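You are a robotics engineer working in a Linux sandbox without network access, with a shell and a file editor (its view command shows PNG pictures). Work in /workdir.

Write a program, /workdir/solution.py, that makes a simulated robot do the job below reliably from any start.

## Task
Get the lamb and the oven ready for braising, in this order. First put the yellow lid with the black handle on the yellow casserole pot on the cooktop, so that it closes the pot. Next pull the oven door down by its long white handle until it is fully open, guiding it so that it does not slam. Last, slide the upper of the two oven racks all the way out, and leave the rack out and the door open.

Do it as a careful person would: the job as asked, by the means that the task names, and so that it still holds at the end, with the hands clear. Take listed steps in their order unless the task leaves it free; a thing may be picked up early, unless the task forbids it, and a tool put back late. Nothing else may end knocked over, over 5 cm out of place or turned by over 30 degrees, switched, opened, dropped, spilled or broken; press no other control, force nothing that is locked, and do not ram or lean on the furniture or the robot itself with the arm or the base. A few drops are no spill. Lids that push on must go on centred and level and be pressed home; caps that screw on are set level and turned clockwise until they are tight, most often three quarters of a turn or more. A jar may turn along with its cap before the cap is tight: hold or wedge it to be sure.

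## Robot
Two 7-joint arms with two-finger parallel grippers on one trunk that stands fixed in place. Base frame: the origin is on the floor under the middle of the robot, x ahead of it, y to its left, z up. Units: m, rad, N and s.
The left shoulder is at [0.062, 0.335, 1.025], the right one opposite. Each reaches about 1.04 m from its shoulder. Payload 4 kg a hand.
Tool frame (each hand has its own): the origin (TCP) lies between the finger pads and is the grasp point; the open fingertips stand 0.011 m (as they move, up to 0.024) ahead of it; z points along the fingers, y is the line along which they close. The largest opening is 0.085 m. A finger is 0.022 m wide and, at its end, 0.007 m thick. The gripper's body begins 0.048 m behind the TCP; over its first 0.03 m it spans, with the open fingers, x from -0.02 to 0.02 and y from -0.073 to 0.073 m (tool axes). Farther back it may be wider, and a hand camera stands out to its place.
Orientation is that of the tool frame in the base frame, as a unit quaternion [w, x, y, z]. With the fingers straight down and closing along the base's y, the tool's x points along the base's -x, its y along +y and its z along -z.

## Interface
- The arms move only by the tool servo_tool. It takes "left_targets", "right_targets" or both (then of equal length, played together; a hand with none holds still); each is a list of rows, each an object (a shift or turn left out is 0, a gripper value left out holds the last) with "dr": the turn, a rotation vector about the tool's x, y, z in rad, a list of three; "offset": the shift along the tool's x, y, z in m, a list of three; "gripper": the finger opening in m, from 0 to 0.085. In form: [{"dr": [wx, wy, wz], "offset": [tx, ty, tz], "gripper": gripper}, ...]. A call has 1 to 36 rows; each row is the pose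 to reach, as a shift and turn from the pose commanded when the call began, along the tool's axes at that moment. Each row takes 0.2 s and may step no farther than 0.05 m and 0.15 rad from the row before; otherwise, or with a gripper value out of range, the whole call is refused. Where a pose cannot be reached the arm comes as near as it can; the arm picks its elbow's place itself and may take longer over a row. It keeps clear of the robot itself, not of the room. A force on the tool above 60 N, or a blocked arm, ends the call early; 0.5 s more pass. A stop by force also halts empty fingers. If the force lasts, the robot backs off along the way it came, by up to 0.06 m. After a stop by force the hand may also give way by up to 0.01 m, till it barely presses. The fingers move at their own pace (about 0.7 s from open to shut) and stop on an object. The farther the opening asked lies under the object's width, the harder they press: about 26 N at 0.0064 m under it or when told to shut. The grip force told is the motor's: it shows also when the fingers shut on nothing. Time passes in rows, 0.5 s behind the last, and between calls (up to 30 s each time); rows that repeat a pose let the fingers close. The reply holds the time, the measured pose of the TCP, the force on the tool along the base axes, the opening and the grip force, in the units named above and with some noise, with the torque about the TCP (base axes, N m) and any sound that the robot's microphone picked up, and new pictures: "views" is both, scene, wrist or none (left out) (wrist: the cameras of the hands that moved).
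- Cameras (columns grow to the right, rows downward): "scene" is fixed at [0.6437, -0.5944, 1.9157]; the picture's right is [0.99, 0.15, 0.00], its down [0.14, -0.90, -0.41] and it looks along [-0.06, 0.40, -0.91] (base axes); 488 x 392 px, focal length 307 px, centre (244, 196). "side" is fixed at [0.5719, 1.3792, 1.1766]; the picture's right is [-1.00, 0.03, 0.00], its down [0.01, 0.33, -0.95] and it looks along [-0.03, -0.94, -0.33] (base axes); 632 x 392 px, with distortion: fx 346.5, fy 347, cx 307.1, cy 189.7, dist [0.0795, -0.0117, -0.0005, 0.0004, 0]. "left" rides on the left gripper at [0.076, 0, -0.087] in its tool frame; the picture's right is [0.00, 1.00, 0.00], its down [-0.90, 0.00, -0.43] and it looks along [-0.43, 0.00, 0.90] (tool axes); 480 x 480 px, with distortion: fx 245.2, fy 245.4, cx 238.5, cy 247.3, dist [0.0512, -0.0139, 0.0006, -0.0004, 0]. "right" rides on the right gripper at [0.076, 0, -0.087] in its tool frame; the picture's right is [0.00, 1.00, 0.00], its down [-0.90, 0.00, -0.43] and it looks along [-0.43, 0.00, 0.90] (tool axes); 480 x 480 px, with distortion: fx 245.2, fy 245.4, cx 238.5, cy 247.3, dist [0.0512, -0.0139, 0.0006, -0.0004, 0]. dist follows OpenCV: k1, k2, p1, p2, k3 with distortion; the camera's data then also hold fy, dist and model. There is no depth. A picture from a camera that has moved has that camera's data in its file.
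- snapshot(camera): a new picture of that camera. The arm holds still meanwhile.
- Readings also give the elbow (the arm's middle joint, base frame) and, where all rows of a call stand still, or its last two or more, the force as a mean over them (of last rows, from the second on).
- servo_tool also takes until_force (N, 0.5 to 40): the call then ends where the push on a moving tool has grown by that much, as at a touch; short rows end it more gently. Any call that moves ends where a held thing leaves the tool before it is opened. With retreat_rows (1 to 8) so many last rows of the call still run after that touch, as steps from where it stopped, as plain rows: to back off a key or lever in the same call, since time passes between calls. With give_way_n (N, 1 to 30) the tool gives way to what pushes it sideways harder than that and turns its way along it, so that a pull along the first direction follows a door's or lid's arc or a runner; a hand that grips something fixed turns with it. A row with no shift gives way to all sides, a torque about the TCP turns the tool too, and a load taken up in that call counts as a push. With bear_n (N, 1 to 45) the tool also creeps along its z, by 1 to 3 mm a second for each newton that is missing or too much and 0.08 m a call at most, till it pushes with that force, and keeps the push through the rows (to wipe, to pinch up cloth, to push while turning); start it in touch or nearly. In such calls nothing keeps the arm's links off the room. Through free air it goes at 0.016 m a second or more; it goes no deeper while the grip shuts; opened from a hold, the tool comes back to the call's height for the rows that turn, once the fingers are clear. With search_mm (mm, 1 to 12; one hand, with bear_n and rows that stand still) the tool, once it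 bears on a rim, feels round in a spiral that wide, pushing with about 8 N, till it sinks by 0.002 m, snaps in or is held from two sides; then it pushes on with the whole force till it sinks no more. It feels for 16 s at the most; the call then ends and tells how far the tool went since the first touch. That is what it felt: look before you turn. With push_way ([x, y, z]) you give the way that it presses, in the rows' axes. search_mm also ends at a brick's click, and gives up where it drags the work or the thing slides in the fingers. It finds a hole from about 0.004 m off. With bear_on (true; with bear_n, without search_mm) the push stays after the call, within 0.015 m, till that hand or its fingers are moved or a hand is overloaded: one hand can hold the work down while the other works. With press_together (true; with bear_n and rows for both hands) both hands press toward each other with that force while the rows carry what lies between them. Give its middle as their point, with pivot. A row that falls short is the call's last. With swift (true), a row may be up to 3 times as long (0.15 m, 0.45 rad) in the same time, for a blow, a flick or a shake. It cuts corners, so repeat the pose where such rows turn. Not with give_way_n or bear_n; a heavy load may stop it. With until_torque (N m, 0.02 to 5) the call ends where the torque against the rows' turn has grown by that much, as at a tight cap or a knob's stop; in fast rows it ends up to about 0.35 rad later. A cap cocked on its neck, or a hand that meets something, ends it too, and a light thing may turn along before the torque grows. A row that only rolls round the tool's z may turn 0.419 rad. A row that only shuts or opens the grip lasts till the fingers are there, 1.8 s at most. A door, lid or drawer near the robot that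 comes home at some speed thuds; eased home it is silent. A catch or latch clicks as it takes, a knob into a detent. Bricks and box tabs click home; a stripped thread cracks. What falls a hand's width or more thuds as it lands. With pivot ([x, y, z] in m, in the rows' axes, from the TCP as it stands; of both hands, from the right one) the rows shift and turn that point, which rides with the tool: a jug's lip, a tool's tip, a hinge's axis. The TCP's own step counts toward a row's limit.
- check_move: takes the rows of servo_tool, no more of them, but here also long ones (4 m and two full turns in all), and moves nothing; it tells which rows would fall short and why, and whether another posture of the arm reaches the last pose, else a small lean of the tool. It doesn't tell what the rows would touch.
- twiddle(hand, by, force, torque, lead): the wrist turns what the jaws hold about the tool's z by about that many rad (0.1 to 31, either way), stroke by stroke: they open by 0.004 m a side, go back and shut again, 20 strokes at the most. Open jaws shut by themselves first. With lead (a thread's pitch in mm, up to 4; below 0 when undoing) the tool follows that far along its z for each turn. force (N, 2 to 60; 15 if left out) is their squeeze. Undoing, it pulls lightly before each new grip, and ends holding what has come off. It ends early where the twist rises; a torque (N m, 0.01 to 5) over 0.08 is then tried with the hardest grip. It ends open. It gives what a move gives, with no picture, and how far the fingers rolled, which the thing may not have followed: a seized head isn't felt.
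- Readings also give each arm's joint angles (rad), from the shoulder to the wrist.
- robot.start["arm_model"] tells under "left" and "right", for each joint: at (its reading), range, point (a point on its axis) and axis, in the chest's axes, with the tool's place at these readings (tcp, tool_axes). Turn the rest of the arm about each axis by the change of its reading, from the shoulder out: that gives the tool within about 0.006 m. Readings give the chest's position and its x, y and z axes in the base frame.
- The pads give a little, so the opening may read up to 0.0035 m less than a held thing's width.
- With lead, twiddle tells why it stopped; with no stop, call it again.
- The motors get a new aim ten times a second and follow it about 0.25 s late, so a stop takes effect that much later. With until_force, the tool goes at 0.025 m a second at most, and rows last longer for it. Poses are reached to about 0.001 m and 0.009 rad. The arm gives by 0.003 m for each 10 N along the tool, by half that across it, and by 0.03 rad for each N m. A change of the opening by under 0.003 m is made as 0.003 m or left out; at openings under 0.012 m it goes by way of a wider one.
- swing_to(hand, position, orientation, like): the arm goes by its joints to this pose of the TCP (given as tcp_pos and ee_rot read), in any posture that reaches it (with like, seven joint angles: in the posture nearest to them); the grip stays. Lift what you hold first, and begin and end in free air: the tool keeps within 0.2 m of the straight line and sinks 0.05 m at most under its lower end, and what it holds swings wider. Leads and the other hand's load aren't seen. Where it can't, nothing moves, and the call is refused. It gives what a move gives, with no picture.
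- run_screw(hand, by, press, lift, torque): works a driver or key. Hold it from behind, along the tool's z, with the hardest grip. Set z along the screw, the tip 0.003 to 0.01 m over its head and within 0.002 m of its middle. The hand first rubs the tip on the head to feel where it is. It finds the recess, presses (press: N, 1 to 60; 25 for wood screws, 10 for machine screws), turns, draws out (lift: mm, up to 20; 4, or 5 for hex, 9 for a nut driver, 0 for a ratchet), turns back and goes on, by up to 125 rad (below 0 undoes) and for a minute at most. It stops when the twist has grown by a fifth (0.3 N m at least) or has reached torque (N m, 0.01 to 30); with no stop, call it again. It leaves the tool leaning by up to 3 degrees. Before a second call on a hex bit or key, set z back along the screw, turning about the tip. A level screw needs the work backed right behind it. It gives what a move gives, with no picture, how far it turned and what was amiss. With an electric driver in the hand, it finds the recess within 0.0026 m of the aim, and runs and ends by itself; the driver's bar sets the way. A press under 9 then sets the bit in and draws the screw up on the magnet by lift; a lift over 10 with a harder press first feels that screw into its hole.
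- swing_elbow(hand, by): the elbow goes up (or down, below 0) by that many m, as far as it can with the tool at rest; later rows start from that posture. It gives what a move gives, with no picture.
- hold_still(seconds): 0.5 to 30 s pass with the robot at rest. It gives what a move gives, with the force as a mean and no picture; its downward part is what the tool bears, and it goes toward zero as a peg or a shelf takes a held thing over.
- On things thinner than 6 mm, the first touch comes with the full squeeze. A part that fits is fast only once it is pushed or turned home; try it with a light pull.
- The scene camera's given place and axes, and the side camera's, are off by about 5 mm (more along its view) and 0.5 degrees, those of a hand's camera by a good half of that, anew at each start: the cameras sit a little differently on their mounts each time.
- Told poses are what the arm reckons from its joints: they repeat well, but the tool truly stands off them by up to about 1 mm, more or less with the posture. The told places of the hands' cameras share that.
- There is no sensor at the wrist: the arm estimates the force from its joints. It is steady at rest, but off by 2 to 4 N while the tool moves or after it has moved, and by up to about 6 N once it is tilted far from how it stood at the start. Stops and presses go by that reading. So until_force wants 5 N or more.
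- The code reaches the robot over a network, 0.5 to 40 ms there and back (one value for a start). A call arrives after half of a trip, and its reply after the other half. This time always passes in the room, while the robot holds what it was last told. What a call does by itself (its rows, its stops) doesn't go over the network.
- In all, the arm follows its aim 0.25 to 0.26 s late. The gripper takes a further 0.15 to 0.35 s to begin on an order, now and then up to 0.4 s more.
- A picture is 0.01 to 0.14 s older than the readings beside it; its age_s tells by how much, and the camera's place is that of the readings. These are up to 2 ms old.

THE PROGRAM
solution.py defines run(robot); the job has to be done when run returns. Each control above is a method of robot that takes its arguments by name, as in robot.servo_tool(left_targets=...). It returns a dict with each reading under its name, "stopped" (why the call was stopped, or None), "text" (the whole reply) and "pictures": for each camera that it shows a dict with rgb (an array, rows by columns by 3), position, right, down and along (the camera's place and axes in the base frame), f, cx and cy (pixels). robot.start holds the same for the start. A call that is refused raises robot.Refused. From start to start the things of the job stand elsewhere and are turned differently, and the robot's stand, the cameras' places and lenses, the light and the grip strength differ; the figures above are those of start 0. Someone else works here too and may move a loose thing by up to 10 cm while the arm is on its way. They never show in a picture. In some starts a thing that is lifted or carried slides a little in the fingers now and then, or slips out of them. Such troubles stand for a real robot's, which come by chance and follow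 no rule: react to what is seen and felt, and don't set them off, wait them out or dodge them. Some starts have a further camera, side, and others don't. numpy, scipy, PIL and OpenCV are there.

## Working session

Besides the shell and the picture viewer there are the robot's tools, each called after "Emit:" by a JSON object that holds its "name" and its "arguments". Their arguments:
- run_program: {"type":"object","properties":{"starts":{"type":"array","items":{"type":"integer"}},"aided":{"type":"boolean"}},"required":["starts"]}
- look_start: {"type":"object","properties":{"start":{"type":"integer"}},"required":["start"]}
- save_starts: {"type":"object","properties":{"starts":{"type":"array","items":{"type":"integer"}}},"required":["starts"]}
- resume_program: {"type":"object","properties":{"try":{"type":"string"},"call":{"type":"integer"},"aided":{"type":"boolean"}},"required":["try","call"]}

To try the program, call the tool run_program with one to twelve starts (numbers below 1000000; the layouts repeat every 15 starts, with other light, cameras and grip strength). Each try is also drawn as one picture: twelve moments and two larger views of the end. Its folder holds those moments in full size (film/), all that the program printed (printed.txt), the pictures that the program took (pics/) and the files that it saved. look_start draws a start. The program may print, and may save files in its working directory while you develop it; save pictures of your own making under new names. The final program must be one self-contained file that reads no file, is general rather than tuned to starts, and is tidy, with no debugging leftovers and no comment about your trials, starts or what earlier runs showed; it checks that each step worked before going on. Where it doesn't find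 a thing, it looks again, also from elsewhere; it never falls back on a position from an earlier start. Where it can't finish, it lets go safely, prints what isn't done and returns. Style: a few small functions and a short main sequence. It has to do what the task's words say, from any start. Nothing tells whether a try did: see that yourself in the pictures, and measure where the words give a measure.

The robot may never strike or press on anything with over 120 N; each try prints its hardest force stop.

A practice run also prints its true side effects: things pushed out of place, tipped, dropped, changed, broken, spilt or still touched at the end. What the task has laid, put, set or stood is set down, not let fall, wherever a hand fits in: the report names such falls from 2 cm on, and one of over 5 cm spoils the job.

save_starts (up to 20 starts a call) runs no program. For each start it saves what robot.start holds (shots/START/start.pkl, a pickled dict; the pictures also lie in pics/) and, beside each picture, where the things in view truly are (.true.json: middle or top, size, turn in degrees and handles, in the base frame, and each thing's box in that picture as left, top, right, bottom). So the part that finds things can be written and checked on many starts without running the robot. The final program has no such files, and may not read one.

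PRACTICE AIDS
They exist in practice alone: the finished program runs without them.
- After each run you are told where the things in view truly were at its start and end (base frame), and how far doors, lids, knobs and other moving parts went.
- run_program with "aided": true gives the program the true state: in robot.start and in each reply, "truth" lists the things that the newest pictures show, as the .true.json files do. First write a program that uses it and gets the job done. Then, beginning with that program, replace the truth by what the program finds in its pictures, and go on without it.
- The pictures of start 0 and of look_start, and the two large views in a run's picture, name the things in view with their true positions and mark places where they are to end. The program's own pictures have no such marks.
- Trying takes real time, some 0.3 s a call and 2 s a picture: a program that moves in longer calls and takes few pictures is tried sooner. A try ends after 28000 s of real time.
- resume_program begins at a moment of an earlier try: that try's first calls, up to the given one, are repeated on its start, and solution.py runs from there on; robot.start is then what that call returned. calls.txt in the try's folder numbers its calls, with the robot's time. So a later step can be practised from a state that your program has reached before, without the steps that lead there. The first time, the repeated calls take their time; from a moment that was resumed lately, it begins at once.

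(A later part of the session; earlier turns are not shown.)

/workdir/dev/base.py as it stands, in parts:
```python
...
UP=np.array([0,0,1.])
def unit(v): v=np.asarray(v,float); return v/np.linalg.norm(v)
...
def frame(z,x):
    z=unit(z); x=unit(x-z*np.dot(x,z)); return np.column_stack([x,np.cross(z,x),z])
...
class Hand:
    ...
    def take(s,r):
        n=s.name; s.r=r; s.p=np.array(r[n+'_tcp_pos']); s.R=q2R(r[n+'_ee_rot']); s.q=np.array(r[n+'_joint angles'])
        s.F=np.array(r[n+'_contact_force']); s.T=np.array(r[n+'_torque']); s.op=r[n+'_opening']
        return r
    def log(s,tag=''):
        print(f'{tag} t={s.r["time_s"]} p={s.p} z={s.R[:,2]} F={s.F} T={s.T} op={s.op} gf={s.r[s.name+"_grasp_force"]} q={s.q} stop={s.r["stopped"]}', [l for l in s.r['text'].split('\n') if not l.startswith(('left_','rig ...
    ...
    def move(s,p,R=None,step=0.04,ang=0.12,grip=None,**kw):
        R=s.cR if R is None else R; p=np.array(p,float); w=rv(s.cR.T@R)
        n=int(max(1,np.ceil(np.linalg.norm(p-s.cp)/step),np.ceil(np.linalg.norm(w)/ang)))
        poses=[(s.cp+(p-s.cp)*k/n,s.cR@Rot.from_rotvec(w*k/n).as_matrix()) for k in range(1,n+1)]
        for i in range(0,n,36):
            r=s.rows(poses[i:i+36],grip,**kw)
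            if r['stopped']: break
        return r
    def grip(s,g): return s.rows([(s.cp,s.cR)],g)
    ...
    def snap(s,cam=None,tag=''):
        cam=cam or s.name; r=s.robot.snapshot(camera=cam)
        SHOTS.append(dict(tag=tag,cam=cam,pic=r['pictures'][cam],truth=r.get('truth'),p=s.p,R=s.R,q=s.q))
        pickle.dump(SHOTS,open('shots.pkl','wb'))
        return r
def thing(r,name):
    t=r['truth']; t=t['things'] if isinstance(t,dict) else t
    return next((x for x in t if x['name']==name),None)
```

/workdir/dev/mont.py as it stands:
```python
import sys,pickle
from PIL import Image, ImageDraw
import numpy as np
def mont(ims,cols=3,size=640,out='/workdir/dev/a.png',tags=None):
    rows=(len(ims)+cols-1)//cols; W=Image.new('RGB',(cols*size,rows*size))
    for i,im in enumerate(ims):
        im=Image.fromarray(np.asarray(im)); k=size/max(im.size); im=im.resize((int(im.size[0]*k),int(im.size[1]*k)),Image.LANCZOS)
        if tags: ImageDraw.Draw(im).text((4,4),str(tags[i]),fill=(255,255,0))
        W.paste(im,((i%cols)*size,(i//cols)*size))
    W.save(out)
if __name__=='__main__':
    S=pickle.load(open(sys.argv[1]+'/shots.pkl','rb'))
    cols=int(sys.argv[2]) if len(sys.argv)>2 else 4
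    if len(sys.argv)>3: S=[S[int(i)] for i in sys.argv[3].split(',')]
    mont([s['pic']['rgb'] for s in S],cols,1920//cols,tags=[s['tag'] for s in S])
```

View /workdir/dev/a.png

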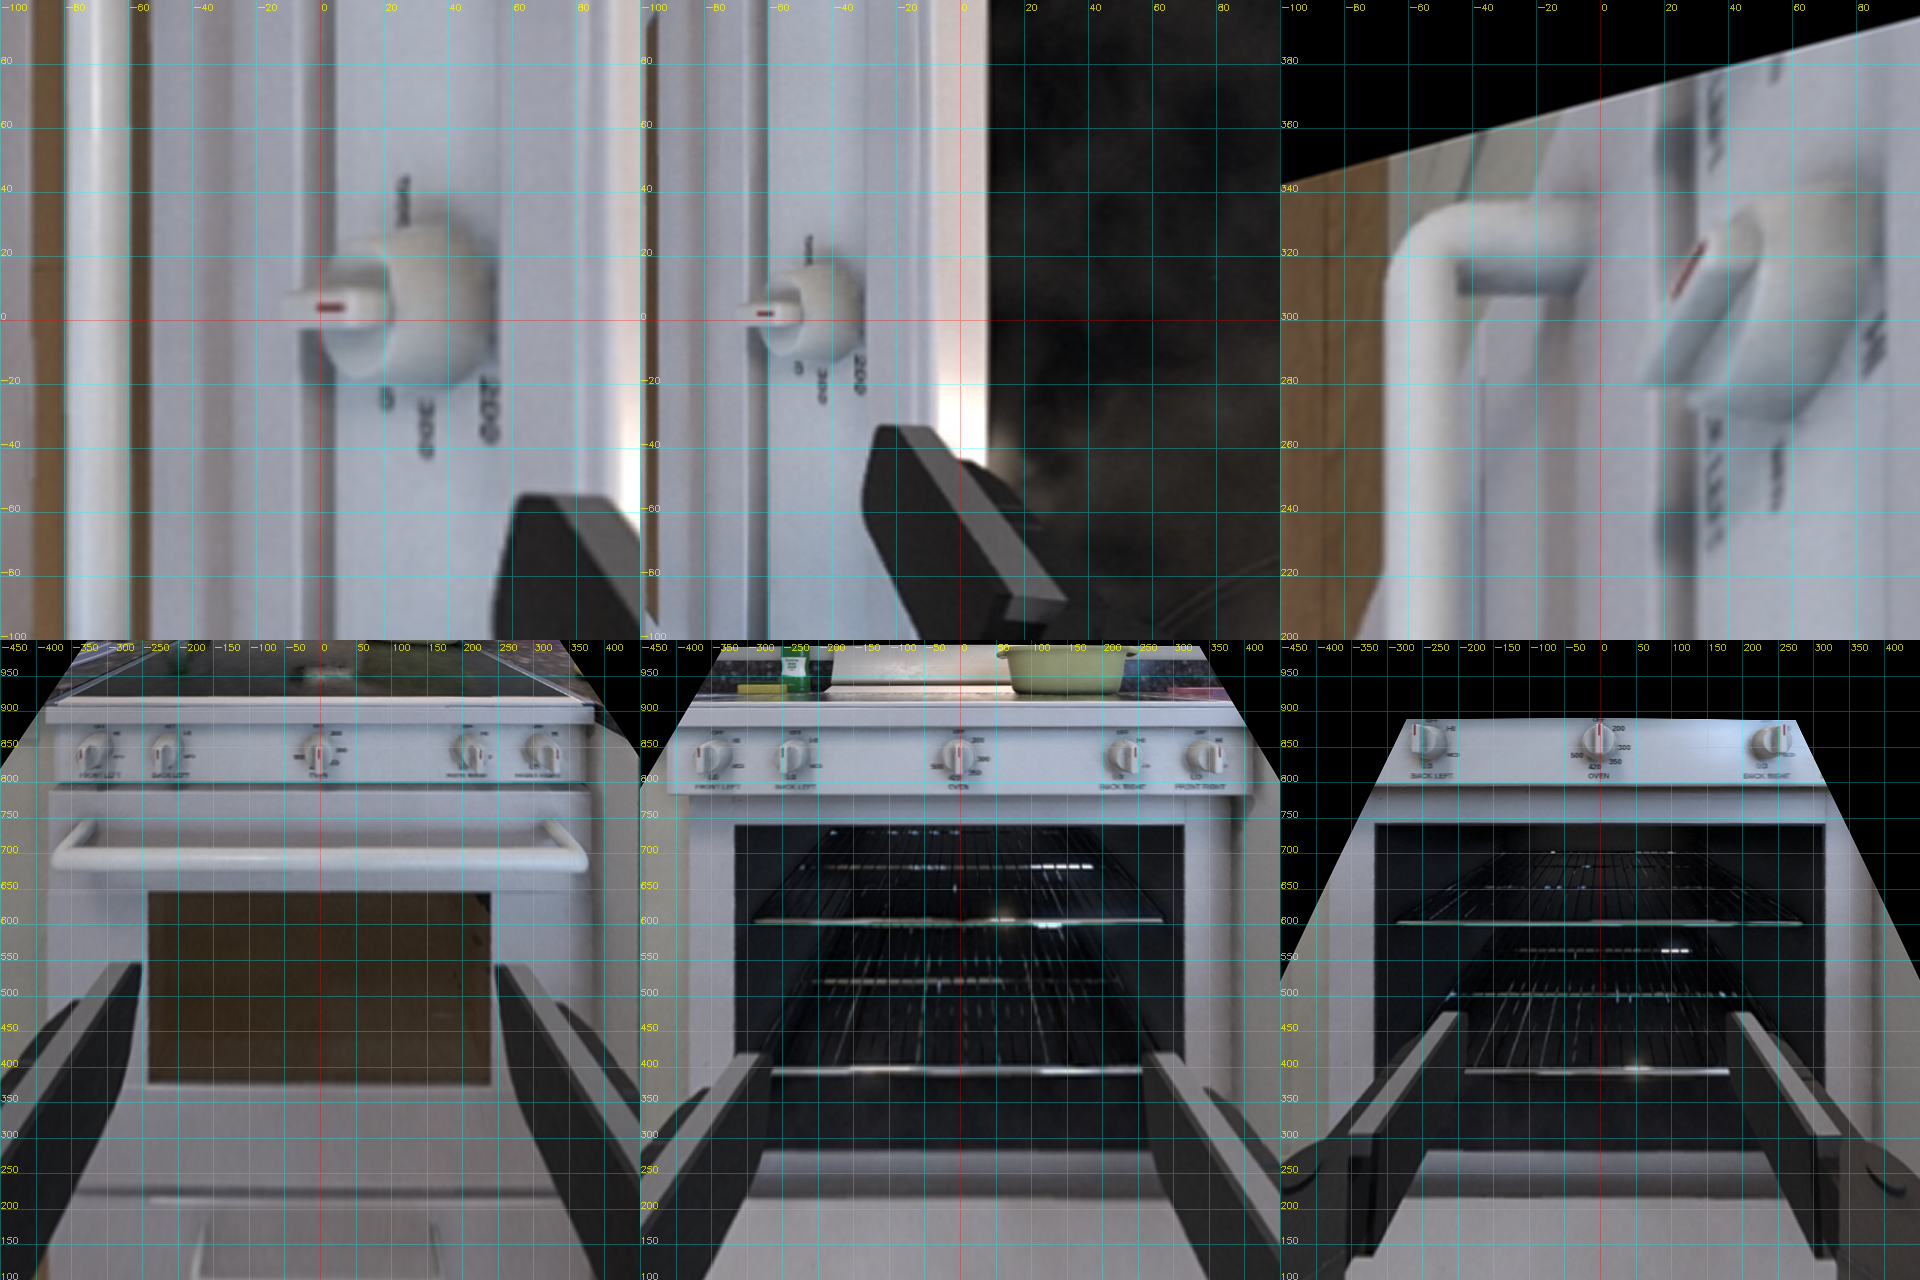

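```bash
cd /workdir; cat > dev/e6.py <<'E'
def lean(az,tilt):
    d=np.array([np.cos(az),np.sin(az),0]); return frame(d*np.sin(tilt)-UP*np.cos(tilt),d*np.cos(tilt)+UP*np.sin(tilt))
def run(robot):
    L=Hand(robot,'left');H=Hand(robot,'right')
    lid=thing(robot.start,'casserole lid'); pot=thing(robot.start,'casserole pot')
    paz=np.radians(pot['yaw']+180); laz=paz+(np.radians(lid['yaw'])-paz+np.pi/2)%np.pi-np.pi/2
    h=np.array(lid['handles'][0]); pc=np.array(pot['centre'])
    d=thing(robot.start,'oven door'); piv=np.array(d['pivot']); a=-unit(d['axis']); n=np.cross(UP,a)
    L.move(L.cp+[0.1,0.05,0],lean(np.radians(90),0)); L.move([0.6,0.2,1.2],lean(np.radians(-45),0));L.move([0.6,0.2,1.2],lean(np.radians(-45),1.2)); L.log('L'); L.snap(tag='Lsurvey')
    H.move(H.cp,lean(np.radians(100),0)); H.move(h+UP*0.2,lean(laz,0)); H.log('over'); H.snap(tag='over20')
    H.move(h+UP*0.1); H.snap(tag='over10')
    H.move(h,step=0.02); H.snap(tag='at'); H.log('at')
    H.grip(0); H.log('grip'); H.snap(tag='grip')
    H.move(h+UP*0.02,step=0.01); H.log('lift')
    st=piv*[1,1,0]-a*0.53-n*0.18+UP*h[2]
    H.move(st+UP*0.02,lean(paz,0),step=0.03); H.log('stage')
    H.move(st-UP*0.01,step=0.005,until_force=8); H.log('down')
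    H.grip(0.06); r=H.snap(tag='staged'); print(thing(r,'casserole lid'))
    H.move(st+UP*0.1); H.move(st+UP*0.1,lean(paz,np.radians(62))); H.log('tilted'); H.snap(tag='tilt10')
    H.move(st,step=0.02,until_force=8); H.log('at2'); H.snap(tag='at2')
    H.grip(0); H.log('grip2'); H.snap(tag='grip2')
    H.move(H.cp+UP*0.13,step=0.02); H.log('lift2'); r=H.snap(tag='lift2'); print(thing(r,'casserole lid'))
    L.snap(tag='Llift')
    top=np.r_[pc[:2],H.cp[2]]
    H.move(top,step=0.03); H.log('above'); r=H.snap(tag='above'); print(thing(r,'casserole lid')); L.snap(tag='Labove')
    H.move(top-UP*0.05,step=0.005,until_force=8); H.log('down'); r=H.snap(tag='down'); print(thing(r,'casserole lid'))
    H.grip(0.06); r=H.snap(tag='let'); print(thing(r,'casserole lid')); L.snap(tag='Llet')
    H.move(H.cp-H.cR[:,2]*0.05+UP*0.04); H.move(H.cp-H.cR[:,2]*0.1+UP*0.04); H.log('back'); r=H.snap(tag='back'); print(thing(r,'casserole lid'))
    H.snap('scene',tag='scene')
E
cat dev/base.py dev/e6.py > solution.py
```

```text
(no output)
```

Emit:
{"name": "run_program", "arguments": {"starts": [2], "aided": true}}

```text
start 2: the program ran to its end; ended at 48 s after 40 calls; force stops 0; side effects: none; picture: runs/010_start2/film.png
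truly, at the start (base frame, m): casserole lid middle [0.444, -0.477, 0.952], turned 148.0 degrees; casserole pot middle [0.958, -0.345, 0.97], turned -150.0 degrees; oven door middle [0.869, 0.092, 0.516], turned to -0.0 degrees (shut 0.0, open 88.0)
truly, at the end (base frame, m): casserole lid middle [0.953, -0.347, 1.06], turned -150.0 degrees; casserole pot middle [0.962, -0.344, 0.97], turned -150.0 degrees; oven door middle [0.869, 0.092, 0.516], turned to -0.0 degrees (shut 0.0, open 88.0)
truly, parts that move: oven door turns from 0 (shut) to 88 (open) degrees: -0 at the start, -0 to -0 on the way, -0 at the end; top kitchen unit drawer slides from 0 (shut) to 635 (open) mm: 0 at the start, 0 to 0 on the way, 0 at the end; front right burner knob turns from 0 (shut) to 190 (open) degrees: 0 at the start, 0 to 0 on the way, 0 at the end; second kitchen unit drawer slides from 0 (shut) to 635 (open) mm: 0 at the start, 0 to 0 on the way, 0 at the end; back right burner knob turns from 0 (shut) to 190 (open) degrees: 0 at the start, 0 to 0 on the way, 0 at the end
 0.9829] z=[ 0.7624  0.4457 -0.4692] F=[ 1.4 -0.4  0.3] T=[ 0.05 -0.37  0.02] op=0.0231 gf=21.3 q=[-0.785  0.532 -0.276  2.049 -1.628  0.782  2.492] stop=None ["right joints allow a turn about the tool's z of: [5.585, -0.524]"]
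lift2 t=37.9 p=[ 0.6109 -0.4003  1.1134] z=[ 0.7645  0.4441 -0.4673] F=[  0.8   0.4 -16.2] T=[-0.16  0.41  0.03] op=0.0219 gf=21.6 q=[-0.775  0.284 -0.237  1.873 -1.306  0.88   1.937] stop=None ["right joints allow a turn about the tool's z of: [4.887, -1.047]"]
{'name': 'casserole lid', 'centre': [0.624, -0.393, 1.065], 'size': [0.284, 0.208, 0.074], 'yaw': -151.0, 'tilt': 24, 'foot_top_z': [0.973, 1.157], 'handles': [[0.613, -0.399, 1.094]]}
above t=40.9 p=[ 0.9546 -0.3451  1.1101] z=[ 0.7569  0.4478 -0.476 ] F=[-6.5 -0.5 -6.1] T=[-0.19  0.38  0.09] op=0.0219 gf=22.0 q=[-0.227  1.047  0.014  0.454 -0.88   0.93   1.033] stop=None ["right joints allow a turn about the tool's z of: [4.014, -2.094]"]
{'name': 'casserole lid', 'centre': [0.953, -0.347, 1.06], 'size': [0.284, 0.208, 0.074], 'yaw': -150.0, 'tilt': 1, 'foot_top_z': [1.02, 1.101], 'handles': [[0.954, -0.347, 1.092]]}
down t=42.6 p=[ 0.9544 -0.3451  1.11  ] z=[ 0.7649  0.4489 -0.462 ] F=[-3.5 -0.9 -6.2] T=[-0.07  0.44  0.11] op=0.0219 gf=22.0 q=[-0.234  1.031 -0.009  0.501 -0.89   0.895  1.073] stop=stopped in row 6 (right hand): the force on the tool changed by as much as was asked; the commanded pose now lies on the row's line, as far along as the tool got ["right joints allow a turn about the tool's z of: [4.189, -2.094]", "stopped in row 6 (right hand): the force on the tool changed by as much as was asked; the commanded pose now lies on the row's line, as far along as the tool got"]
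{'name': 'casserole lid', 'centre': [0.953, -0.347, 1.06], 'size': [0.284, 0.208, 0.074], 'yaw': -150.0, 'tilt': 1, 'foot_top_z': [1.02, 1.101], 'handles': [[0.954, -0.347, 1.092]]}
{'name': 'casserole lid', 'centre': [0.953, -0.347, 1.06], 'size': [0.284, 0.208, 0.074], 'yaw': -150.0, 'tilt': 1, 'foot_top_z': [1.02, 1.101], 'handles': [[0.954, -0.347, 1.092]]}
back t=47.7 p=[ 0.8422 -0.4115  1.2573] z=[ 0.7672  0.4423 -0.4645] F=[1.2 1.  0.4] T=[-0.09  0.24 -0.13] op=0.0597 gf=0.1 q=[-0.394  0.724 -0.033  0.653 -0.866  1.101  1.033] stop=None ["right joints allow a turn about the tool's z of: [4.014, -2.094]"]
{'name': 'casserole lid', 'centre': [0.953, -0.347, 1.06], 'size': [0.284, 0.208, 0.074], 'yaw': -150.0, 'tilt': 1, 'foot_top_z': [1.02, 1.101], 'handles': [[0.954, -0.347, 1.092]]}
```

```bash
cd /workdir; cut -c1-200 runs/010_start2/printed.txt | head -14; python3 dev/mont.py runs/010_start2 5
```

```text
L t=6.8 p=[0.388  0.2137 1.218 ] z=[ 0.0106 -0.0055 -0.9999] F=[-0.3  0.9 -1. ] T=[-0.2  -0.14 -0.12] op=0.0852 gf=0.1 q=[-0.532  0.585 -1.85   1.176  0.648  2.04   3.067] stop=None ['left hand out of
over t=14.3 p=[ 0.4437 -0.4771  1.1826] z=[-0.0027  0.0049 -1.    ] F=[-0.3 -1.7 -0.3] T=[0.24 0.07 0.09] op=0.0852 gf=0.0 q=[ 0.04   0.264  0.602  1.148 -0.152  1.777 -0.042] stop=None ["right joints
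at t=17.0 p=[ 0.4437 -0.4767  0.9824] z=[-0.0038  0.0011 -1.    ] F=[-0.4 -0.2  0.8] T=[0.04 0.09 0.15] op=0.0852 gf=0.1 q=[ 0.04   0.328  0.548  1.717 -0.185  1.15  -0.002] stop=None ["right joints a
grip t=18.6 p=[ 0.4435 -0.4768  0.9827] z=[-0.0014  0.0025 -1.    ] F=[ 0.2 -0.2  0.1] T=[ 0.19 -0.01  0.05] op=0.0216 gf=21.8 q=[ 0.038  0.326  0.548  1.717 -0.187  1.152 -0.002] stop=None ["right jo
lift t=19.5 p=[ 0.4437 -0.477   1.0039] z=[-0.0038  0.0011 -1.    ] F=[  0.8  -1.  -13.2] T=[0.01 0.08 0.  ] op=0.0216 gf=21.7 q=[ 0.044  0.305  0.55   1.674 -0.169  1.213 -0.016] stop=None ["right jo
stage t=22.2 p=[ 0.6117 -0.3989  1.0004] z=[-0.0058 -0.0015 -1.    ] F=[  0.2  -1.5 -16. ] T=[ 0.24  0.26 -0.04] op=0.0216 gf=22.0 q=[ 0.014  0.632  0.276  1.124 -0.161  1.408  0.75 ] stop=None ["righ
down t=24.0 p=[ 0.6119 -0.3988  0.9832] z=[-0.0033 -0.003  -1.    ] F=[ -1.6  -0.6 -13.8] T=[ 0.18 -0.04  0.03] op=0.0216 gf=21.9 q=[ 0.014  0.639  0.267  1.169 -0.159  1.354  0.759] stop=stopped in r
{'name': 'casserole lid', 'centre': [0.612, -0.399, 0.952], 'size': [0.284, 0.208, 0.074], 'yaw': -150.0, 'tilt': 0, 'foot_top_z': [0.915, 0.988], 'handles': [[0.612, -0.399, 0.983]]}
tilted t=29.0 p=[ 0.6106 -0.3993  1.0837] z=[ 0.7637  0.4426 -0.47  ] F=[0.9 0.7 0.5] T=[-0.28  0.11 -0.09] op=0.0604 gf=0.0 q=[-0.792  0.332 -0.267  1.923 -1.368  0.84   2.056] stop=None ["right join
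at2 t=33.6 p=[ 0.6108 -0.3988  0.9828] z=[ 0.7636  0.4434 -0.4694] F=[1.5 0.  0.7] T=[-0.03  0.21  0.1 ] op=0.0604 gf=0.1 q=[-0.785  0.532 -0.276  2.051 -1.632  0.784  2.496] stop=None ["right joints 
grip2 t=35.1 p=[ 0.6109 -0.399   0.9829] z=[ 0.7624  0.4457 -0.4692] F=[ 1.4 -0.4  0.3] T=[ 0.05 -0.37  0.02] op=0.0231 gf=21.3 q=[-0.785  0.532 -0.276  2.049 -1.628  0.782  2.492] stop=None ["right j
lift2 t=37.9 p=[ 0.6109 -0.4003  1.1134] z=[ 0.7645  0.4441 -0.4673] F=[  0.8   0.4 -16.2] T=[-0.16  0.41  0.03] op=0.0219 gf=21.6 q=[-0.775  0.284 -0.237  1.873 -1.306  0.88   1.937] stop=None ["righ
{'name': 'casserole lid', 'centre': [0.624, -0.393, 1.065], 'size': [0.284, 0.208, 0.074], 'yaw': -151.0, 'tilt': 24, 'foot_top_z': [0.973, 1.157], 'handles': [[0.613, -0.399, 1.094]]}
above t=40.9 p=[ 0.9546 -0.3451  1.1101] z=[ 0.7569  0.4478 -0.476 ] F=[-6.5 -0.5 -6.1] T=[-0.19  0.38  0.09] op=0.0219 gf=22.0 q=[-0.227  1.047  0.014  0.454 -0.88   0.93   1.033] stop=None ["right j
```

View /workdir/dev/a.png

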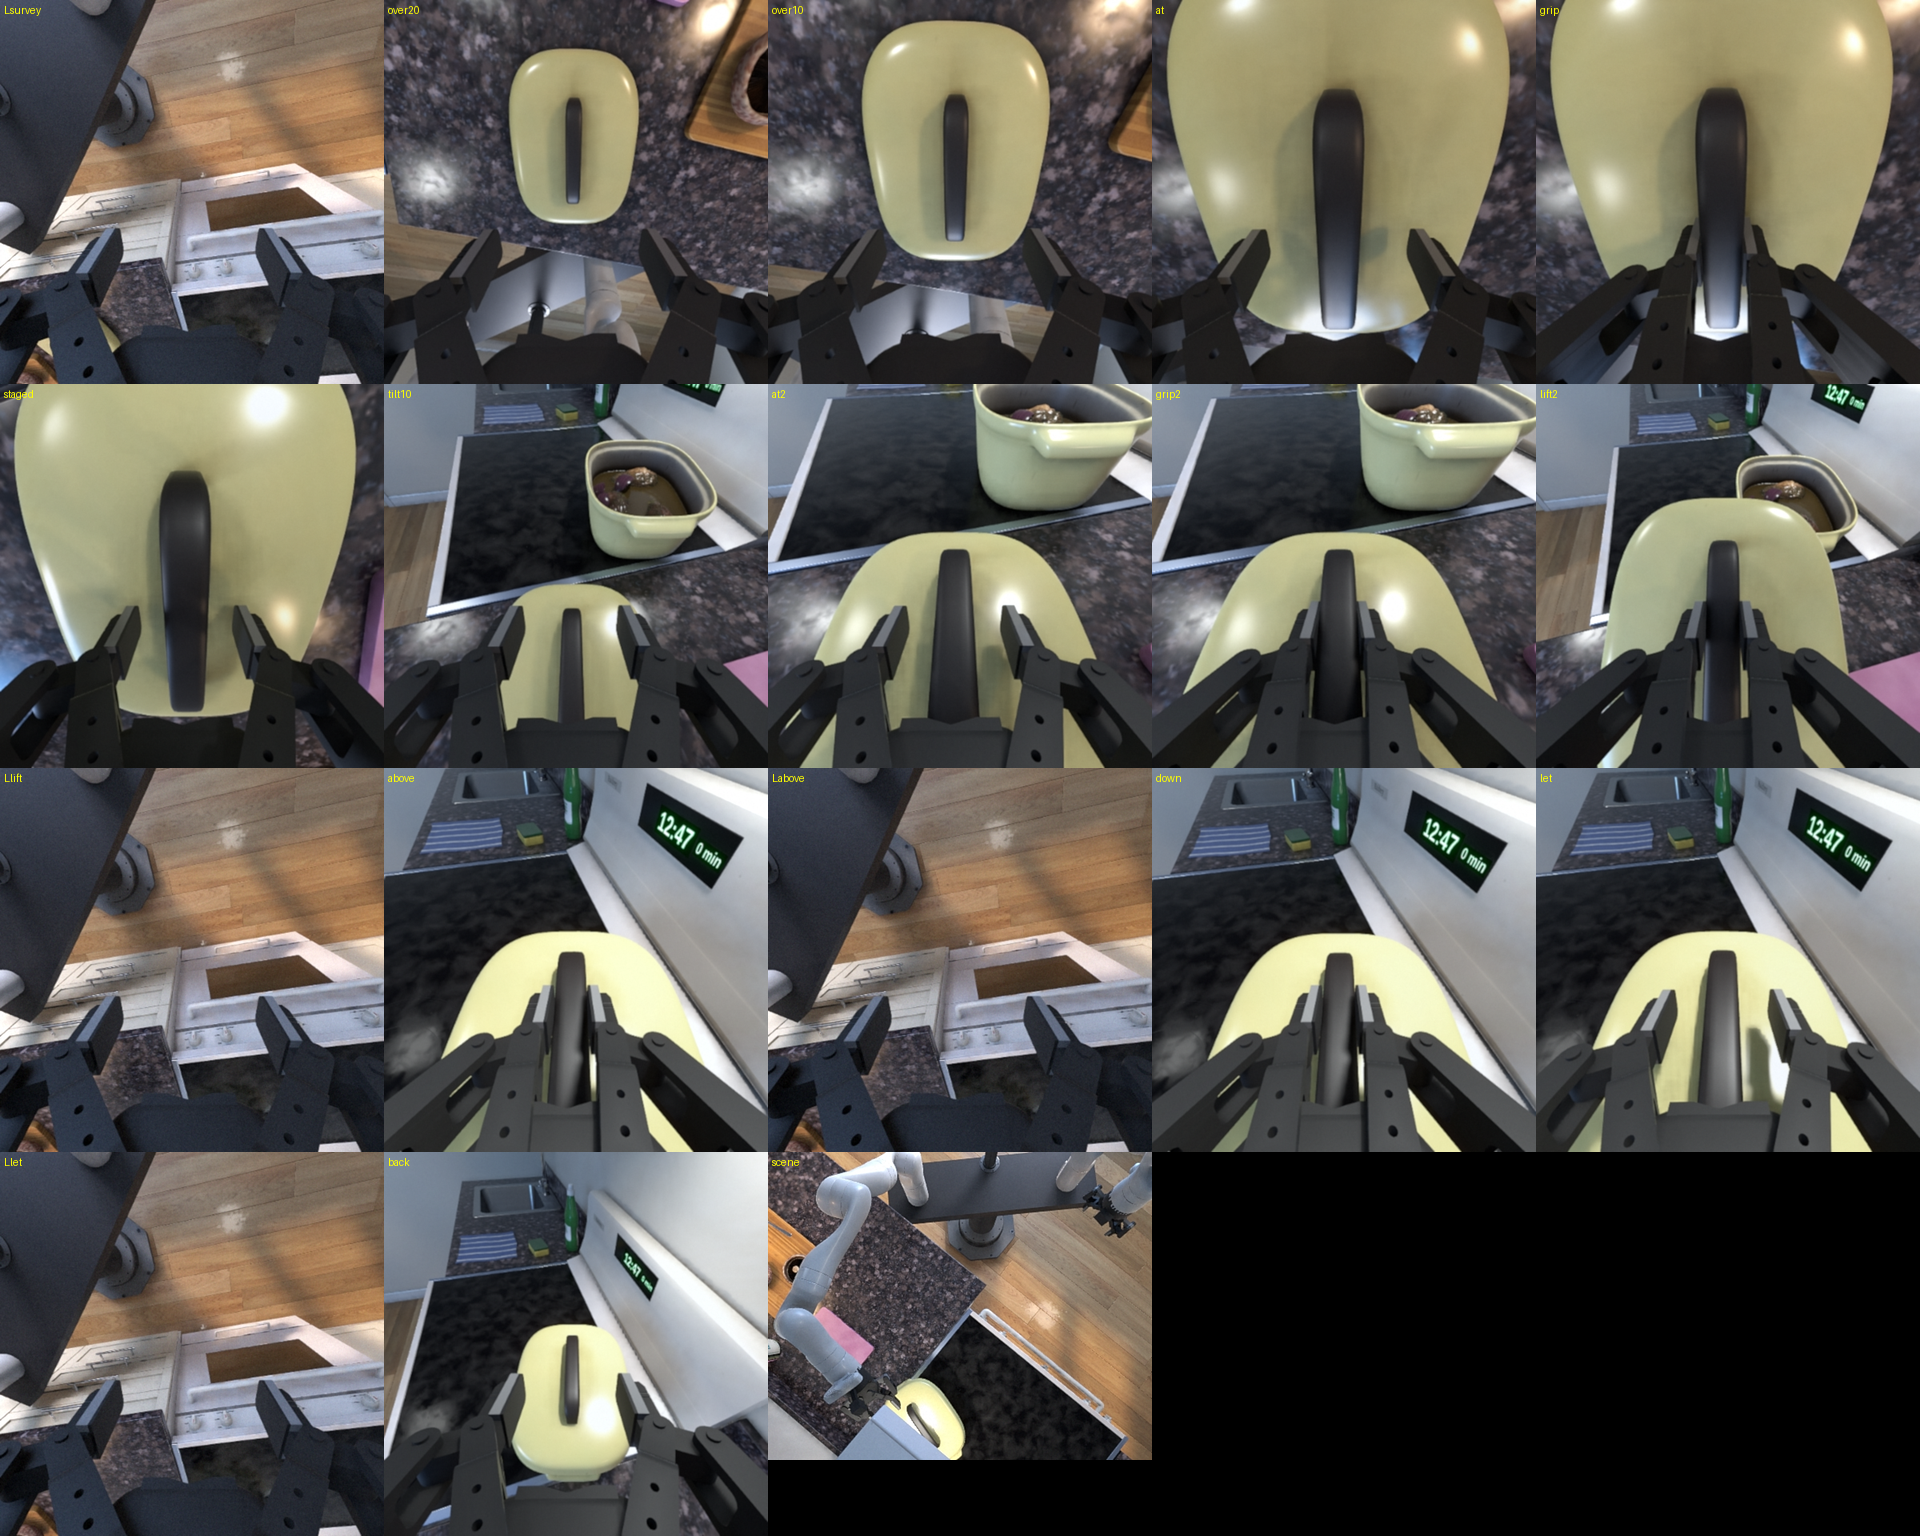

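```bash
cd /workdir; cat runs/010_start2/calls.txt | sed -n 14,26p; cat > dev/e7.py <<'E'
def lean(az,tilt):
    d=np.array([np.cos(az),np.sin(az),0]); return frame(d*np.sin(tilt)-UP*np.cos(tilt),d*np.cos(tilt)+UP*np.sin(tilt))
def run(robot):
    H=Hand(robot,'right')
    def lid():
        return thing(robot.snapshot(camera='right'),'casserole lid')
    H.move(H.cp+UP*0.06)
    for tilt,dx,dz in [(62,0,0),(62,-0.0075,0.008),(62,-0.005,0.005),(62,-0.01,0.011),(57,-0.005,0.006),(57,-0.007,0.009),(0,0,0)]:
        l=lid(); az=np.radians(l['yaw']+180); d=np.array([np.cos(az),np.sin(az),0]); h=np.array(l['handles'][0])
        p=h+d*dx+UP*dz
        H.move(p+UP*0.06,lean(az,np.radians(tilt))); H.move(p,step=0.02); H.grip(0); op=H.op
        def rep(tag):
            l=lid(); e=np.array(l['handles'][0])-H.p; print(f'  {tag} along {e@d:.4f} up {e[2]:.4f} tilt {l["tilt"]} op {H.op} F {H.F}')
        print(tilt,dx,dz); rep('grip')
        H.move(H.cp+UP*0.06,step=0.01); rep('lift')
        H.take(robot.hold_still(seconds=5)); rep('wait')
        H.move(H.cp+d*0.05,step=0.02);H.move(H.cp-d*0.05,step=0.02); rep('moved')
        H.move(p,step=0.01); H.grip(0.06); H.move(H.cp+UP*0.06)
E
cat dev/base.py dev/e7.py > solution.py
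```

```text
14 19.5 s servo_tool
15 22.2 s servo_tool
16 24.0 s servo_tool
17 25.3 s servo_tool
18 25.3 s snapshot
19 26.5 s servo_tool
20 29.0 s servo_tool
21 29.1 s snapshot
22 33.6 s servo_tool
23 33.6 s snapshot
24 35.1 s servo_tool
25 35.2 s snapshot
26 37.9 s servo_tool
```

Emit:
{"name": "resume_program", "arguments": {"try": "runs/010_start2", "call": 18, "aided": true}}

```text
start 2: the program ran to its end; ended at 165 s after 106 calls; force stops 0; side effects: none; picture: runs/011_start2/film.png
truly, at the start (base frame, m): casserole lid middle [0.444, -0.477, 0.952], turned 148.0 degrees; casserole pot middle [0.958, -0.345, 0.97], turned -150.0 degrees; oven door middle [0.869, 0.092, 0.516], turned to -0.0 degrees (shut 0.0, open 88.0)
truly, at the end (base frame, m): casserole lid middle [0.613, -0.404, 0.952], turned -150.0 degrees; casserole pot middle [0.958, -0.345, 0.97], turned -150.0 degrees; oven door middle [0.869, 0.092, 0.516], turned to -0.0 degrees (shut 0.0, open 88.0); top kitchen unit drawer middle [0.518, -0.526, 0.79], slid to 0.0 (shut 0.0, open 0.635); pink cutting board middle [0.672, -0.672, 0.922], turned -135.0 degrees; onion wedge middle [0.907, -0.293, 0.969], turned -1.0 degrees; lamb shank middle [0.944, -0.391, 0.952], turned 31.0 degrees; lamb shank middle [0.908, -0.33, 0.952], turned -146.0 degrees; front right burner knob middle [0.632, -0.109, 0.848], turned to 0.0 degrees (shut 0.0, open 190.0); onion wedge middle [0.953, -0.267, 0.97], turned 26.0 degrees; onion wedge middle [0.987, -0.307, 0.981], turned 167.0 degrees; mushroom gills middle [0.401, -0.737, 0.958], turned -115.0 degrees; mushroom gills middle [0.417, -0.748, 0.958], turned -115.0 degrees; mushroom gills middle [0.383, -0.732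, 0.958], turned -115.0 degrees; mushroom gills middle [0.42, -0.761, 0.958], turned -115.0 degrees; mushroom gills middle [0.371, -0.738, 0.958], turned -115.0 degrees
truly, parts that move: oven door turns from 0 (shut) to 88 (open) degrees: -0 at the start, -0 to -0 on the way, -0 at the end; top kitchen unit drawer slides from 0 (shut) to 635 (open) mm: 0 at the start, 0 to 0 on the way, 0 at the end; front right burner knob turns from 0 (shut) to 190 (open) degrees: 0 at the start, 0 to 0 on the way, 0 at the end; second kitchen unit drawer slides from 0 (shut) to 635 (open) mm: 0 at the start, 0 to 0 on the way, 0 at the end; back right burner knob turns from 0 (shut) to 190 (open) degrees: 0 at the start, 0 to 0 on the way, 0 at the end
62 0 0
  grip along -0.0001 up 0.0002 tilt 0 op 0.0231 F [-0.1  0.4  0.1]
  lift along -0.0009 up -0.0185 tilt 18 op 0.0219 F [  1.    0.5 -16.4]
  wait along -0.0002 up -0.0190 tilt 18 op 0.0219 F [  1.3   0.1 -15.5]
  moved along -0.0005 up -0.0198 tilt 20 op 0.0219 F [  1.7   0.8 -15.5]
62 -0.0075 0.008
  grip along 0.0073 up -0.0085 tilt 0 op 0.0219 F [-0.5  2.1  2. ]
  lift along 0.0080 up -0.0118 tilt 10 op 0.0219 F [ -0.3  -1.  -14.7]
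  wait along 0.0081 up -0.0119 tilt 10 op 0.0219 F [ -0.9   0.6 -14.7]
  moved along 0.0083 up -0.0130 tilt 11 op 0.0219 F [  1.    0.7 -15.4]
62 -0.005 0.005
  grip along 0.0049 up -0.0046 tilt 0 op 0.0219 F [ 1.6 -0.6  0.3]
  lift along 0.0052 up -0.0116 tilt 15 op 0.0219 F [ -0.4   0.6 -14.6]
  wait along 0.0050 up -0.0116 tilt 15 op 0.0219 F [ -0.7  -0.4 -15.7]
  moved along 0.0052 up -0.0127 tilt 17 op 0.0219 F [  0.9   0.  -14.8]
62 -0.01 0.011
  grip along 0.0101 up -0.0111 tilt 0 op 0.0219 F [-0.2  0.1  1.2]
  lift along 0.0097 up -0.0127 tilt 6 op 0.0219 F [ -0.1  -0.2 -16.1]
  wait along 0.0101 up -0.0131 tilt 6 op 0.0219 F [  1.3  -0.2 -15.6]
  moved along 0.0104 up -0.0129 tilt 7 op 0.0219 F [  1.2   0.7 -15.5]
57 -0.005 0.006
  grip along 0.0051 up -0.0051 tilt 0 op 0.0219 F [-0.1  0.9  0.3]
  lift along 0.0046 up -0.0129 tilt 16 op 0.0219 F [  0.2   1.1 -14.8]
  wait along 0.0053 up -0.0126 tilt 16 op 0.0219 F [  1.3   0.3 -15.1]
  moved along 0.0049 up -0.0130 tilt 17 op 0.0219 F [  1.2  -0.2 -16.7]
57 -0.007 0.009
  grip along 0.0072 up -0.0082 tilt 0 op 0.0219 F [-0.3  0.7 -1.6]
  lift along 0.0076 up -0.0118 tilt 10 op 0.0219 F [  1.4   0.1 -14.6]
  wait along 0.0075 up -0.0120 tilt 10 op 0.0219 F [  0.8  -0.1 -14.9]
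  moved along 0.0078 up -0.0122 tilt 12 op 0.0219 F [  0.3   0.7 -15.2]
0 0 0
  grip along 0.0008 up 0.0003 tilt 0 op 0.0216 F [ 0.3 -0.5  0.5]
  lift along 0.0005 up 0.0006 tilt 0 op 0.0216 F [ -0.8  -0.9 -15.9]
  wait along 0.0003 up 0.0003 tilt 0 op 0.0216 F [ -0.7  -0.7 -15. ]
  moved along 0.0002 up 0.0008 tilt 0 op 0.0216 F [ -0.4   0.4 -16.3]
```

```bash
cd /workdir; cat $(ls -d runs/* | tail -1)/printed.txt
```

```text
62 0 0
  grip along -0.0001 up 0.0002 tilt 0 op 0.0231 F [-0.1  0.4  0.1]
  lift along -0.0009 up -0.0185 tilt 18 op 0.0219 F [  1.    0.5 -16.4]
  wait along -0.0002 up -0.0190 tilt 18 op 0.0219 F [  1.3   0.1 -15.5]
  moved along -0.0005 up -0.0198 tilt 20 op 0.0219 F [  1.7   0.8 -15.5]
62 -0.0075 0.008
  grip along 0.0073 up -0.0085 tilt 0 op 0.0219 F [-0.5  2.1  2. ]
  lift along 0.0080 up -0.0118 tilt 10 op 0.0219 F [ -0.3  -1.  -14.7]
  wait along 0.0081 up -0.0119 tilt 10 op 0.0219 F [ -0.9   0.6 -14.7]
  moved along 0.0083 up -0.0130 tilt 11 op 0.0219 F [  1.    0.7 -15.4]
62 -0.005 0.005
  grip along 0.0049 up -0.0046 tilt 0 op 0.0219 F [ 1.6 -0.6  0.3]
  lift along 0.0052 up -0.0116 tilt 15 op 0.0219 F [ -0.4   0.6 -14.6]
  wait along 0.0050 up -0.0116 tilt 15 op 0.0219 F [ -0.7  -0.4 -15.7]
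  moved along 0.0052 up -0.0127 tilt 17 op 0.0219 F [  0.9   0.  -14.8]
62 -0.01 0.011
  grip along 0.0101 up -0.0111 tilt 0 op 0.0219 F [-0.2  0.1  1.2]
  lift along 0.0097 up -0.0127 tilt 6 op 0.0219 F [ -0.1  -0.2 -16.1]
  wait along 0.0101 up -0.0131 tilt 6 op 0.0219 F [  1.3  -0.2 -15.6]
  moved along 0.0104 up -0.0129 tilt 7 op 0.0219 F [  1.2   0.7 -15.5]
57 -0.005 0.006
  grip along 0.0051 up -0.0051 tilt 0 op 0.0219 F [-0.1  0.9  0.3]
  lift along 0.0046 up -0.0129 tilt 16 op 0.0219 F [  0.2   1.1 -14.8]
  wait along 0.0053 up -0.0126 tilt 16 op 0.0219 F [  1.3   0.3 -15.1]
  moved along 0.0049 up -0.0130 tilt 17 op 0.0219 F [  1.2  -0.2 -16.7]
57 -0.007 0.009
  grip along 0.0072 up -0.0082 tilt 0 op 0.0219 F [-0.3  0.7 -1.6]
  lift along 0.0076 up -0.0118 tilt 10 op 0.0219 F [  1.4   0.1 -14.6]
  wait along 0.0075 up -0.0120 tilt 10 op 0.0219 F [  0.8  -0.1 -14.9]
  moved along 0.0078 up -0.0122 tilt 12 op 0.0219 F [  0.3   0.7 -15.2]
0 0 0
  grip along 0.0008 up 0.0003 tilt 0 op 0.0216 F [ 0.3 -0.5  0.5]
  lift along 0.0005 up 0.0006 tilt 0 op 0.0216 F [ -0.8  -0.9 -15.9]
  wait along 0.0003 up 0.0003 tilt 0 op 0.0216 F [ -0.7  -0.7 -15. ]
  moved along 0.0002 up 0.0008 tilt 0 op 0.0216 F [ -0.4   0.4 -16.3]
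```

```bash
cd /workdir; sed -i 's/for tilt,dx,dz in .*/for tilt,dx,dz in [(60,-0.012,0.008),(60,-0.015,0.008),(60,-0.018,0.008),(60,-0.021,0.008),(60,-0.015,0.005),(60,-0.015,0.011),(60,-0.018,0.011),(55,-0.013,0.008),(55,-0.016,0.008),(50,-0.012,0.007),(50,-0.008,0.003)]:/' dev/e7.py; sed -i "/hold_still/d" dev/e7.py; cat dev/base.py dev/e7.py > solution.py
```

```text
(no output)
```

Emit:
{"name": "resume_program", "arguments": {"try": "runs/010_start2", "call": 18, "aided": true}}

```text
start 2: the program ran to its end; ended at 178 s after 144 calls; force stops 0; side effects: none; picture: runs/012_start2/film.png
truly, at the start (base frame, m): casserole lid middle [0.444, -0.477, 0.952], turned 148.0 degrees; casserole pot middle [0.958, -0.345, 0.97], turned -150.0 degrees; oven door middle [0.869, 0.092, 0.516], turned to -0.0 degrees (shut 0.0, open 88.0)
truly, at the end (base frame, m): casserole lid middle [0.619, -0.404, 0.952], turned -150.0 degrees; casserole pot middle [0.96, -0.345, 0.97], turned -149.0 degrees; oven door middle [0.869, 0.092, 0.516], turned to -0.0 degrees (shut 0.0, open 88.0); top kitchen unit drawer middle [0.518, -0.526, 0.79], slid to 0.0 (shut 0.0, open 0.635); pink cutting board middle [0.672, -0.672, 0.922], turned -135.0 degrees; onion wedge middle [0.909, -0.295, 0.969], turned 0.0 degrees; lamb shank middle [0.947, -0.392, 0.952], turned 31.0 degrees; lamb shank middle [0.91, -0.332, 0.952], turned -146.0 degrees; front right burner knob middle [0.632, -0.109, 0.848], turned to 0.0 degrees (shut 0.0, open 190.0); onion wedge middle [0.954, -0.268, 0.969], turned 26.0 degrees; onion wedge middle [0.988, -0.308, 0.981], turned 168.0 degrees; mushroom gills middle [0.401, -0.737, 0.958], turned -115.0 degrees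; mushroom gills middle [0.417, -0.748, 0.958], turned -115.0 degrees; mushroom gills middle [0.383, -0.732, 0.958], turned -115.0 degrees; mushroom gills middle [0.42, -0.761, 0.958], turned -115.0 degrees; mushroom gills middle [0.371, -0.738, 0.958], turned -115.0 degrees
truly, parts that move: oven door turns from 0 (shut) to 88 (open) degrees: -0 at the start, -0 to -0 on the way, -0 at the end; top kitchen unit drawer slides from 0 (shut) to 635 (open) mm: 0 at the start, 0 to 0 on the way, 0 at the end; front right burner knob turns from 0 (shut) to 190 (open) degrees: 0 at the start, 0 to 0 on the way, 0 at the end; second kitchen unit drawer slides from 0 (shut) to 635 (open) mm: 0 at the start, 0 to 0 on the way, 0 at the end; back right burner knob turns from 0 (shut) to 190 (open) degrees: 0 at the start, 0 to 0 on the way, 0 at the end
60 -0.012 0.008
  grip along 0.0123 up -0.0081 tilt 0 op 0.0219 F [-0.6  1.2 -0.3]
  lift along 0.0122 up -0.0102 tilt 6 op 0.0219 F [  1.3   0.5 -15.3]
  moved along 0.0128 up -0.0099 tilt 8 op 0.0219 F [  0.9  -0.9 -15.3]
60 -0.015 0.008
  grip along 0.0154 up -0.0077 tilt 0 op 0.0219 F [0.2 1.3 0.9]
  lift along 0.0147 up -0.0087 tilt 4 op 0.0219 F [  0.6   0.1 -15.5]
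  moved along 0.0151 up -0.0083 tilt 5 op 0.0219 F [  2.    0.5 -16. ]
60 -0.018 0.008
  grip along 0.0179 up -0.0079 tilt 0 op 0.0219 F [-0.3  0.6  0.1]
  lift along 0.0186 up -0.0078 tilt 1 op 0.0219 F [  0.3   0.1 -15. ]
  moved along 0.0185 up -0.0081 tilt 1 op 0.0219 F [  0.3   0.5 -14.7]
60 -0.021 0.008
  grip along 0.0213 up -0.0080 tilt 0 op 0.0219 F [-1.   1.9  0.3]
  lift along 0.0211 up -0.0078 tilt 0 op 0.0219 F [  0.7   0.1 -13.9]
  moved along 0.0213 up -0.0076 tilt 0 op 0.0219 F [  1.3  -0.4 -15.4]
60 -0.015 0.005
  grip along 0.0153 up -0.0049 tilt 0 op 0.0219 F [0.2 0.5 0.1]
  lift along 0.0151 up -0.0063 tilt 6 op 0.0219 F [  0.6  -1.5 -14.8]
  moved along 0.0144 up -0.0069 tilt 7 op 0.0219 F [  0.9   0.6 -15.7]
60 -0.015 0.011
  grip along 0.0150 up -0.0110 tilt 0 op 0.0219 F [0.9 0.3 1.7]
  lift along 0.0144 up -0.0107 tilt 2 op 0.0219 F [  0.9   0.4 -15.9]
  moved along 0.0140 up -0.0105 tilt 3 op 0.0219 F [  0.7  -0.8 -15.4]
60 -0.018 0.011
  grip along 0.0180 up -0.0107 tilt 0 op 0.0219 F [ 0.1  2.2 -0.3]
  lift along 0.0188 up -0.0104 tilt 1 op 0.0219 F [  0.6   0.6 -16.7]
  moved along 0.0189 up -0.0100 tilt 1 op 0.0219 F [  0.    1.3 -15.3]
55 -0.013 0.008
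  grip along 0.0132 up -0.0081 tilt 0 op 0.0219 F [0.  0.9 1.6]
  lift along 0.0135 up -0.0092 tilt 5 op 0.0219 F [  0.9   0.1 -14.9]
  moved along 0.0135 up -0.0095 tilt 6 op 0.0219 F [ -0.5   0.8 -15.6]
55 -0.016 0.008
  grip along 0.0157 up -0.0081 tilt 0 op 0.0219 F [0.7 1.6 1.4]
  lift along 0.0153 up -0.0082 tilt 3 op 0.0219 F [  0.8   0.  -16.4]
  moved along 0.0154 up -0.0092 tilt 4 op 0.0219 F [  0.5   0.1 -15.6]
50 -0.012 0.007
  grip along 0.0113 up -0.0071 tilt 0 op 0.0219 F [1.4 1.8 2.2]
  lift along 0.0120 up -0.0094 tilt 9 op 0.0219 F [  1.5   1.3 -15.1]
  moved along 0.0122 up -0.0096 tilt 10 op 0.0219 F [  0.8   0.  -14.5]
50 -0.008 0.003
  grip along 0.0084 up -0.0023 tilt 0 op 0.0219 F [-0.4  0.5  0. ]
  lift along 0.0073 up -0.0086 tilt 19 op 0.0219 F [  0.2   0.7 -16. ]
  moved along 0.0073 up -0.0097 tilt 20 op 0.0219 F [  0.6   2.  -16.3]
```

Emit:
{"name": "save_starts", "arguments": {"starts": [15,16,17,18,19,20,21,22,23,24,25,26,27,28,29,30,31,32,33,34]}}

```text
shots/15: start.pkl, pics/000_scene.true.json, pics/000_right.true.json, pics/000_left.true.json, pics/000_side.true.json
shots/16: start.pkl, pics/000_scene.true.json, pics/000_right.true.json, pics/000_left.true.json, pics/000_side.true.json
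shots/17: start.pkl, pics/000_scene.true.json, pics/000_right.true.json, pics/000_left.true.json, pics/000_side.true.json
shots/18: start.pkl, pics/000_scene.true.json, pics/000_right.true.json, pics/000_left.true.json, pics/000_side.true.json
shots/19: start.pkl, pics/000_scene.true.json, pics/000_right.true.json, pics/000_left.true.json, pics/000_side.true.json
shots/20: start.pkl, pics/000_scene.true.json, pics/000_right.true.json, pics/000_left.true.json, pics/000_side.true.json
shots/21: start.pkl, pics/000_scene.true.json, pics/000_right.true.json, pics/000_left.true.json, pics/000_side.true.json
shots/22: start.pkl, pics/000_scene.true.json, pics/000_right.true.json, pics/000_left.true.json, pics/000_side.true.json
shots/23: start.pkl, pics/000_scene.true.json, pics/000_right.true.json, pics/000_left.true.json, pics/000_side.true.json
shots/24: start.pkl, pics/000_scene.true.json, pics/000_right.true.json, pics/000_left.true.json, pics/000_side.true.json
shots/25: start.pkl, pics/000_scene.true.json, pics/000_right.true.json, pics/000_left.true.json, pics/000_side.true.json
shots/26: start.pkl, pics/000_scene.true.json, pics/000_right.true.json, pics/000_left.true.json, pics/000_side.true.json
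shots/27: start.pkl, pics/000_scene.true.json, pics/000_right.true.json, pics/000_left.true.json, pics/000_side.true.json
shots/28: start.pkl, pics/000_scene.true.json, pics/000_right.true.json, pics/000_left.true.json, pics/000_side.true.json
shots/29: start.pkl, pics/000_scene.true.json, pics/000_right.true.json, pics/000_left.true.json, pics/000_side.true.json
shots/30: start.pkl, pics/000_scene.true.json, pics/000_right.true.json, pics/000_left.true.json, pics/000_side.true.json
shots/31: start.pkl, pics/000_scene.true.json, pics/000_right.true.json, pics/000_left.true.json, pics/000_side.true.json
shots/32: start.pkl, pics/000_scene.true.json, pics/000_right.true.json, pics/000_left.true.json, pics/000_side.true.json
shots/33: start.pkl, pics/000_scene.true.json, pics/000_right.true.json, pics/000_left.true.json, pics/000_side.true.json
shots/34: start.pkl, pics/000_scene.true.json, pics/000_right.true.json, pics/000_left.true.json, pics/000_side.true.json
```

Emit:
{"name": "save_starts", "arguments": {"starts": [35,36,37,38,39,40,41,42,43,44,45,46,47,48,49,50,51,52,53,54]}}

```text
shots/35: start.pkl, pics/000_scene.true.json, pics/000_right.true.json, pics/000_left.true.json, pics/000_side.true.json
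shots/36: start.pkl, pics/000_scene.true.json, pics/000_right.true.json, pics/000_left.true.json, pics/000_side.true.json
shots/37: start.pkl, pics/000_scene.true.json, pics/000_right.true.json, pics/000_left.true.json, pics/000_side.true.json
shots/38: start.pkl, pics/000_scene.true.json, pics/000_right.true.json, pics/000_left.true.json, pics/000_side.true.json
shots/39: start.pkl, pics/000_scene.true.json, pics/000_right.true.json, pics/000_left.true.json, pics/000_side.true.json
shots/40: start.pkl, pics/000_scene.true.json, pics/000_right.true.json, pics/000_left.true.json, pics/000_side.true.json
shots/41: start.pkl, pics/000_scene.true.json, pics/000_right.true.json, pics/000_left.true.json, pics/000_side.true.json
shots/42: start.pkl, pics/000_scene.true.json, pics/000_right.true.json, pics/000_left.true.json, pics/000_side.true.json
shots/43: start.pkl, pics/000_scene.true.json, pics/000_right.true.json, pics/000_left.true.json, pics/000_side.true.json
shots/44: start.pkl, pics/000_scene.true.json, pics/000_right.true.json, pics/000_left.true.json, pics/000_side.true.json
shots/45: start.pkl, pics/000_scene.true.json, pics/000_right.true.json, pics/000_left.true.json, pics/000_side.true.json
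shots/46: start.pkl, pics/000_scene.true.json, pics/000_right.true.json, pics/000_left.true.json, pics/000_side.true.json
shots/47: start.pkl, pics/000_scene.true.json, pics/000_right.true.json, pics/000_left.true.json, pics/000_side.true.json
shots/48: start.pkl, pics/000_scene.true.json, pics/000_right.true.json, pics/000_left.true.json, pics/000_side.true.json
shots/49: start.pkl, pics/000_scene.true.json, pics/000_right.true.json, pics/000_left.true.json, pics/000_side.true.json
shots/50: start.pkl, pics/000_scene.true.json, pics/000_right.true.json, pics/000_left.true.json, pics/000_side.true.json
shots/51: start.pkl, pics/000_scene.true.json, pics/000_right.true.json, pics/000_left.true.json, pics/000_side.true.json
shots/52: start.pkl, pics/000_scene.true.json, pics/000_right.true.json, pics/000_left.true.json, pics/000_side.true.json
shots/53: start.pkl, pics/000_scene.true.json, pics/000_right.true.json, pics/000_left.true.json, pics/000_side.true.json
shots/54: start.pkl, pics/000_scene.true.json, pics/000_right.true.json, pics/000_left.true.json, pics/000_side.true.json
```

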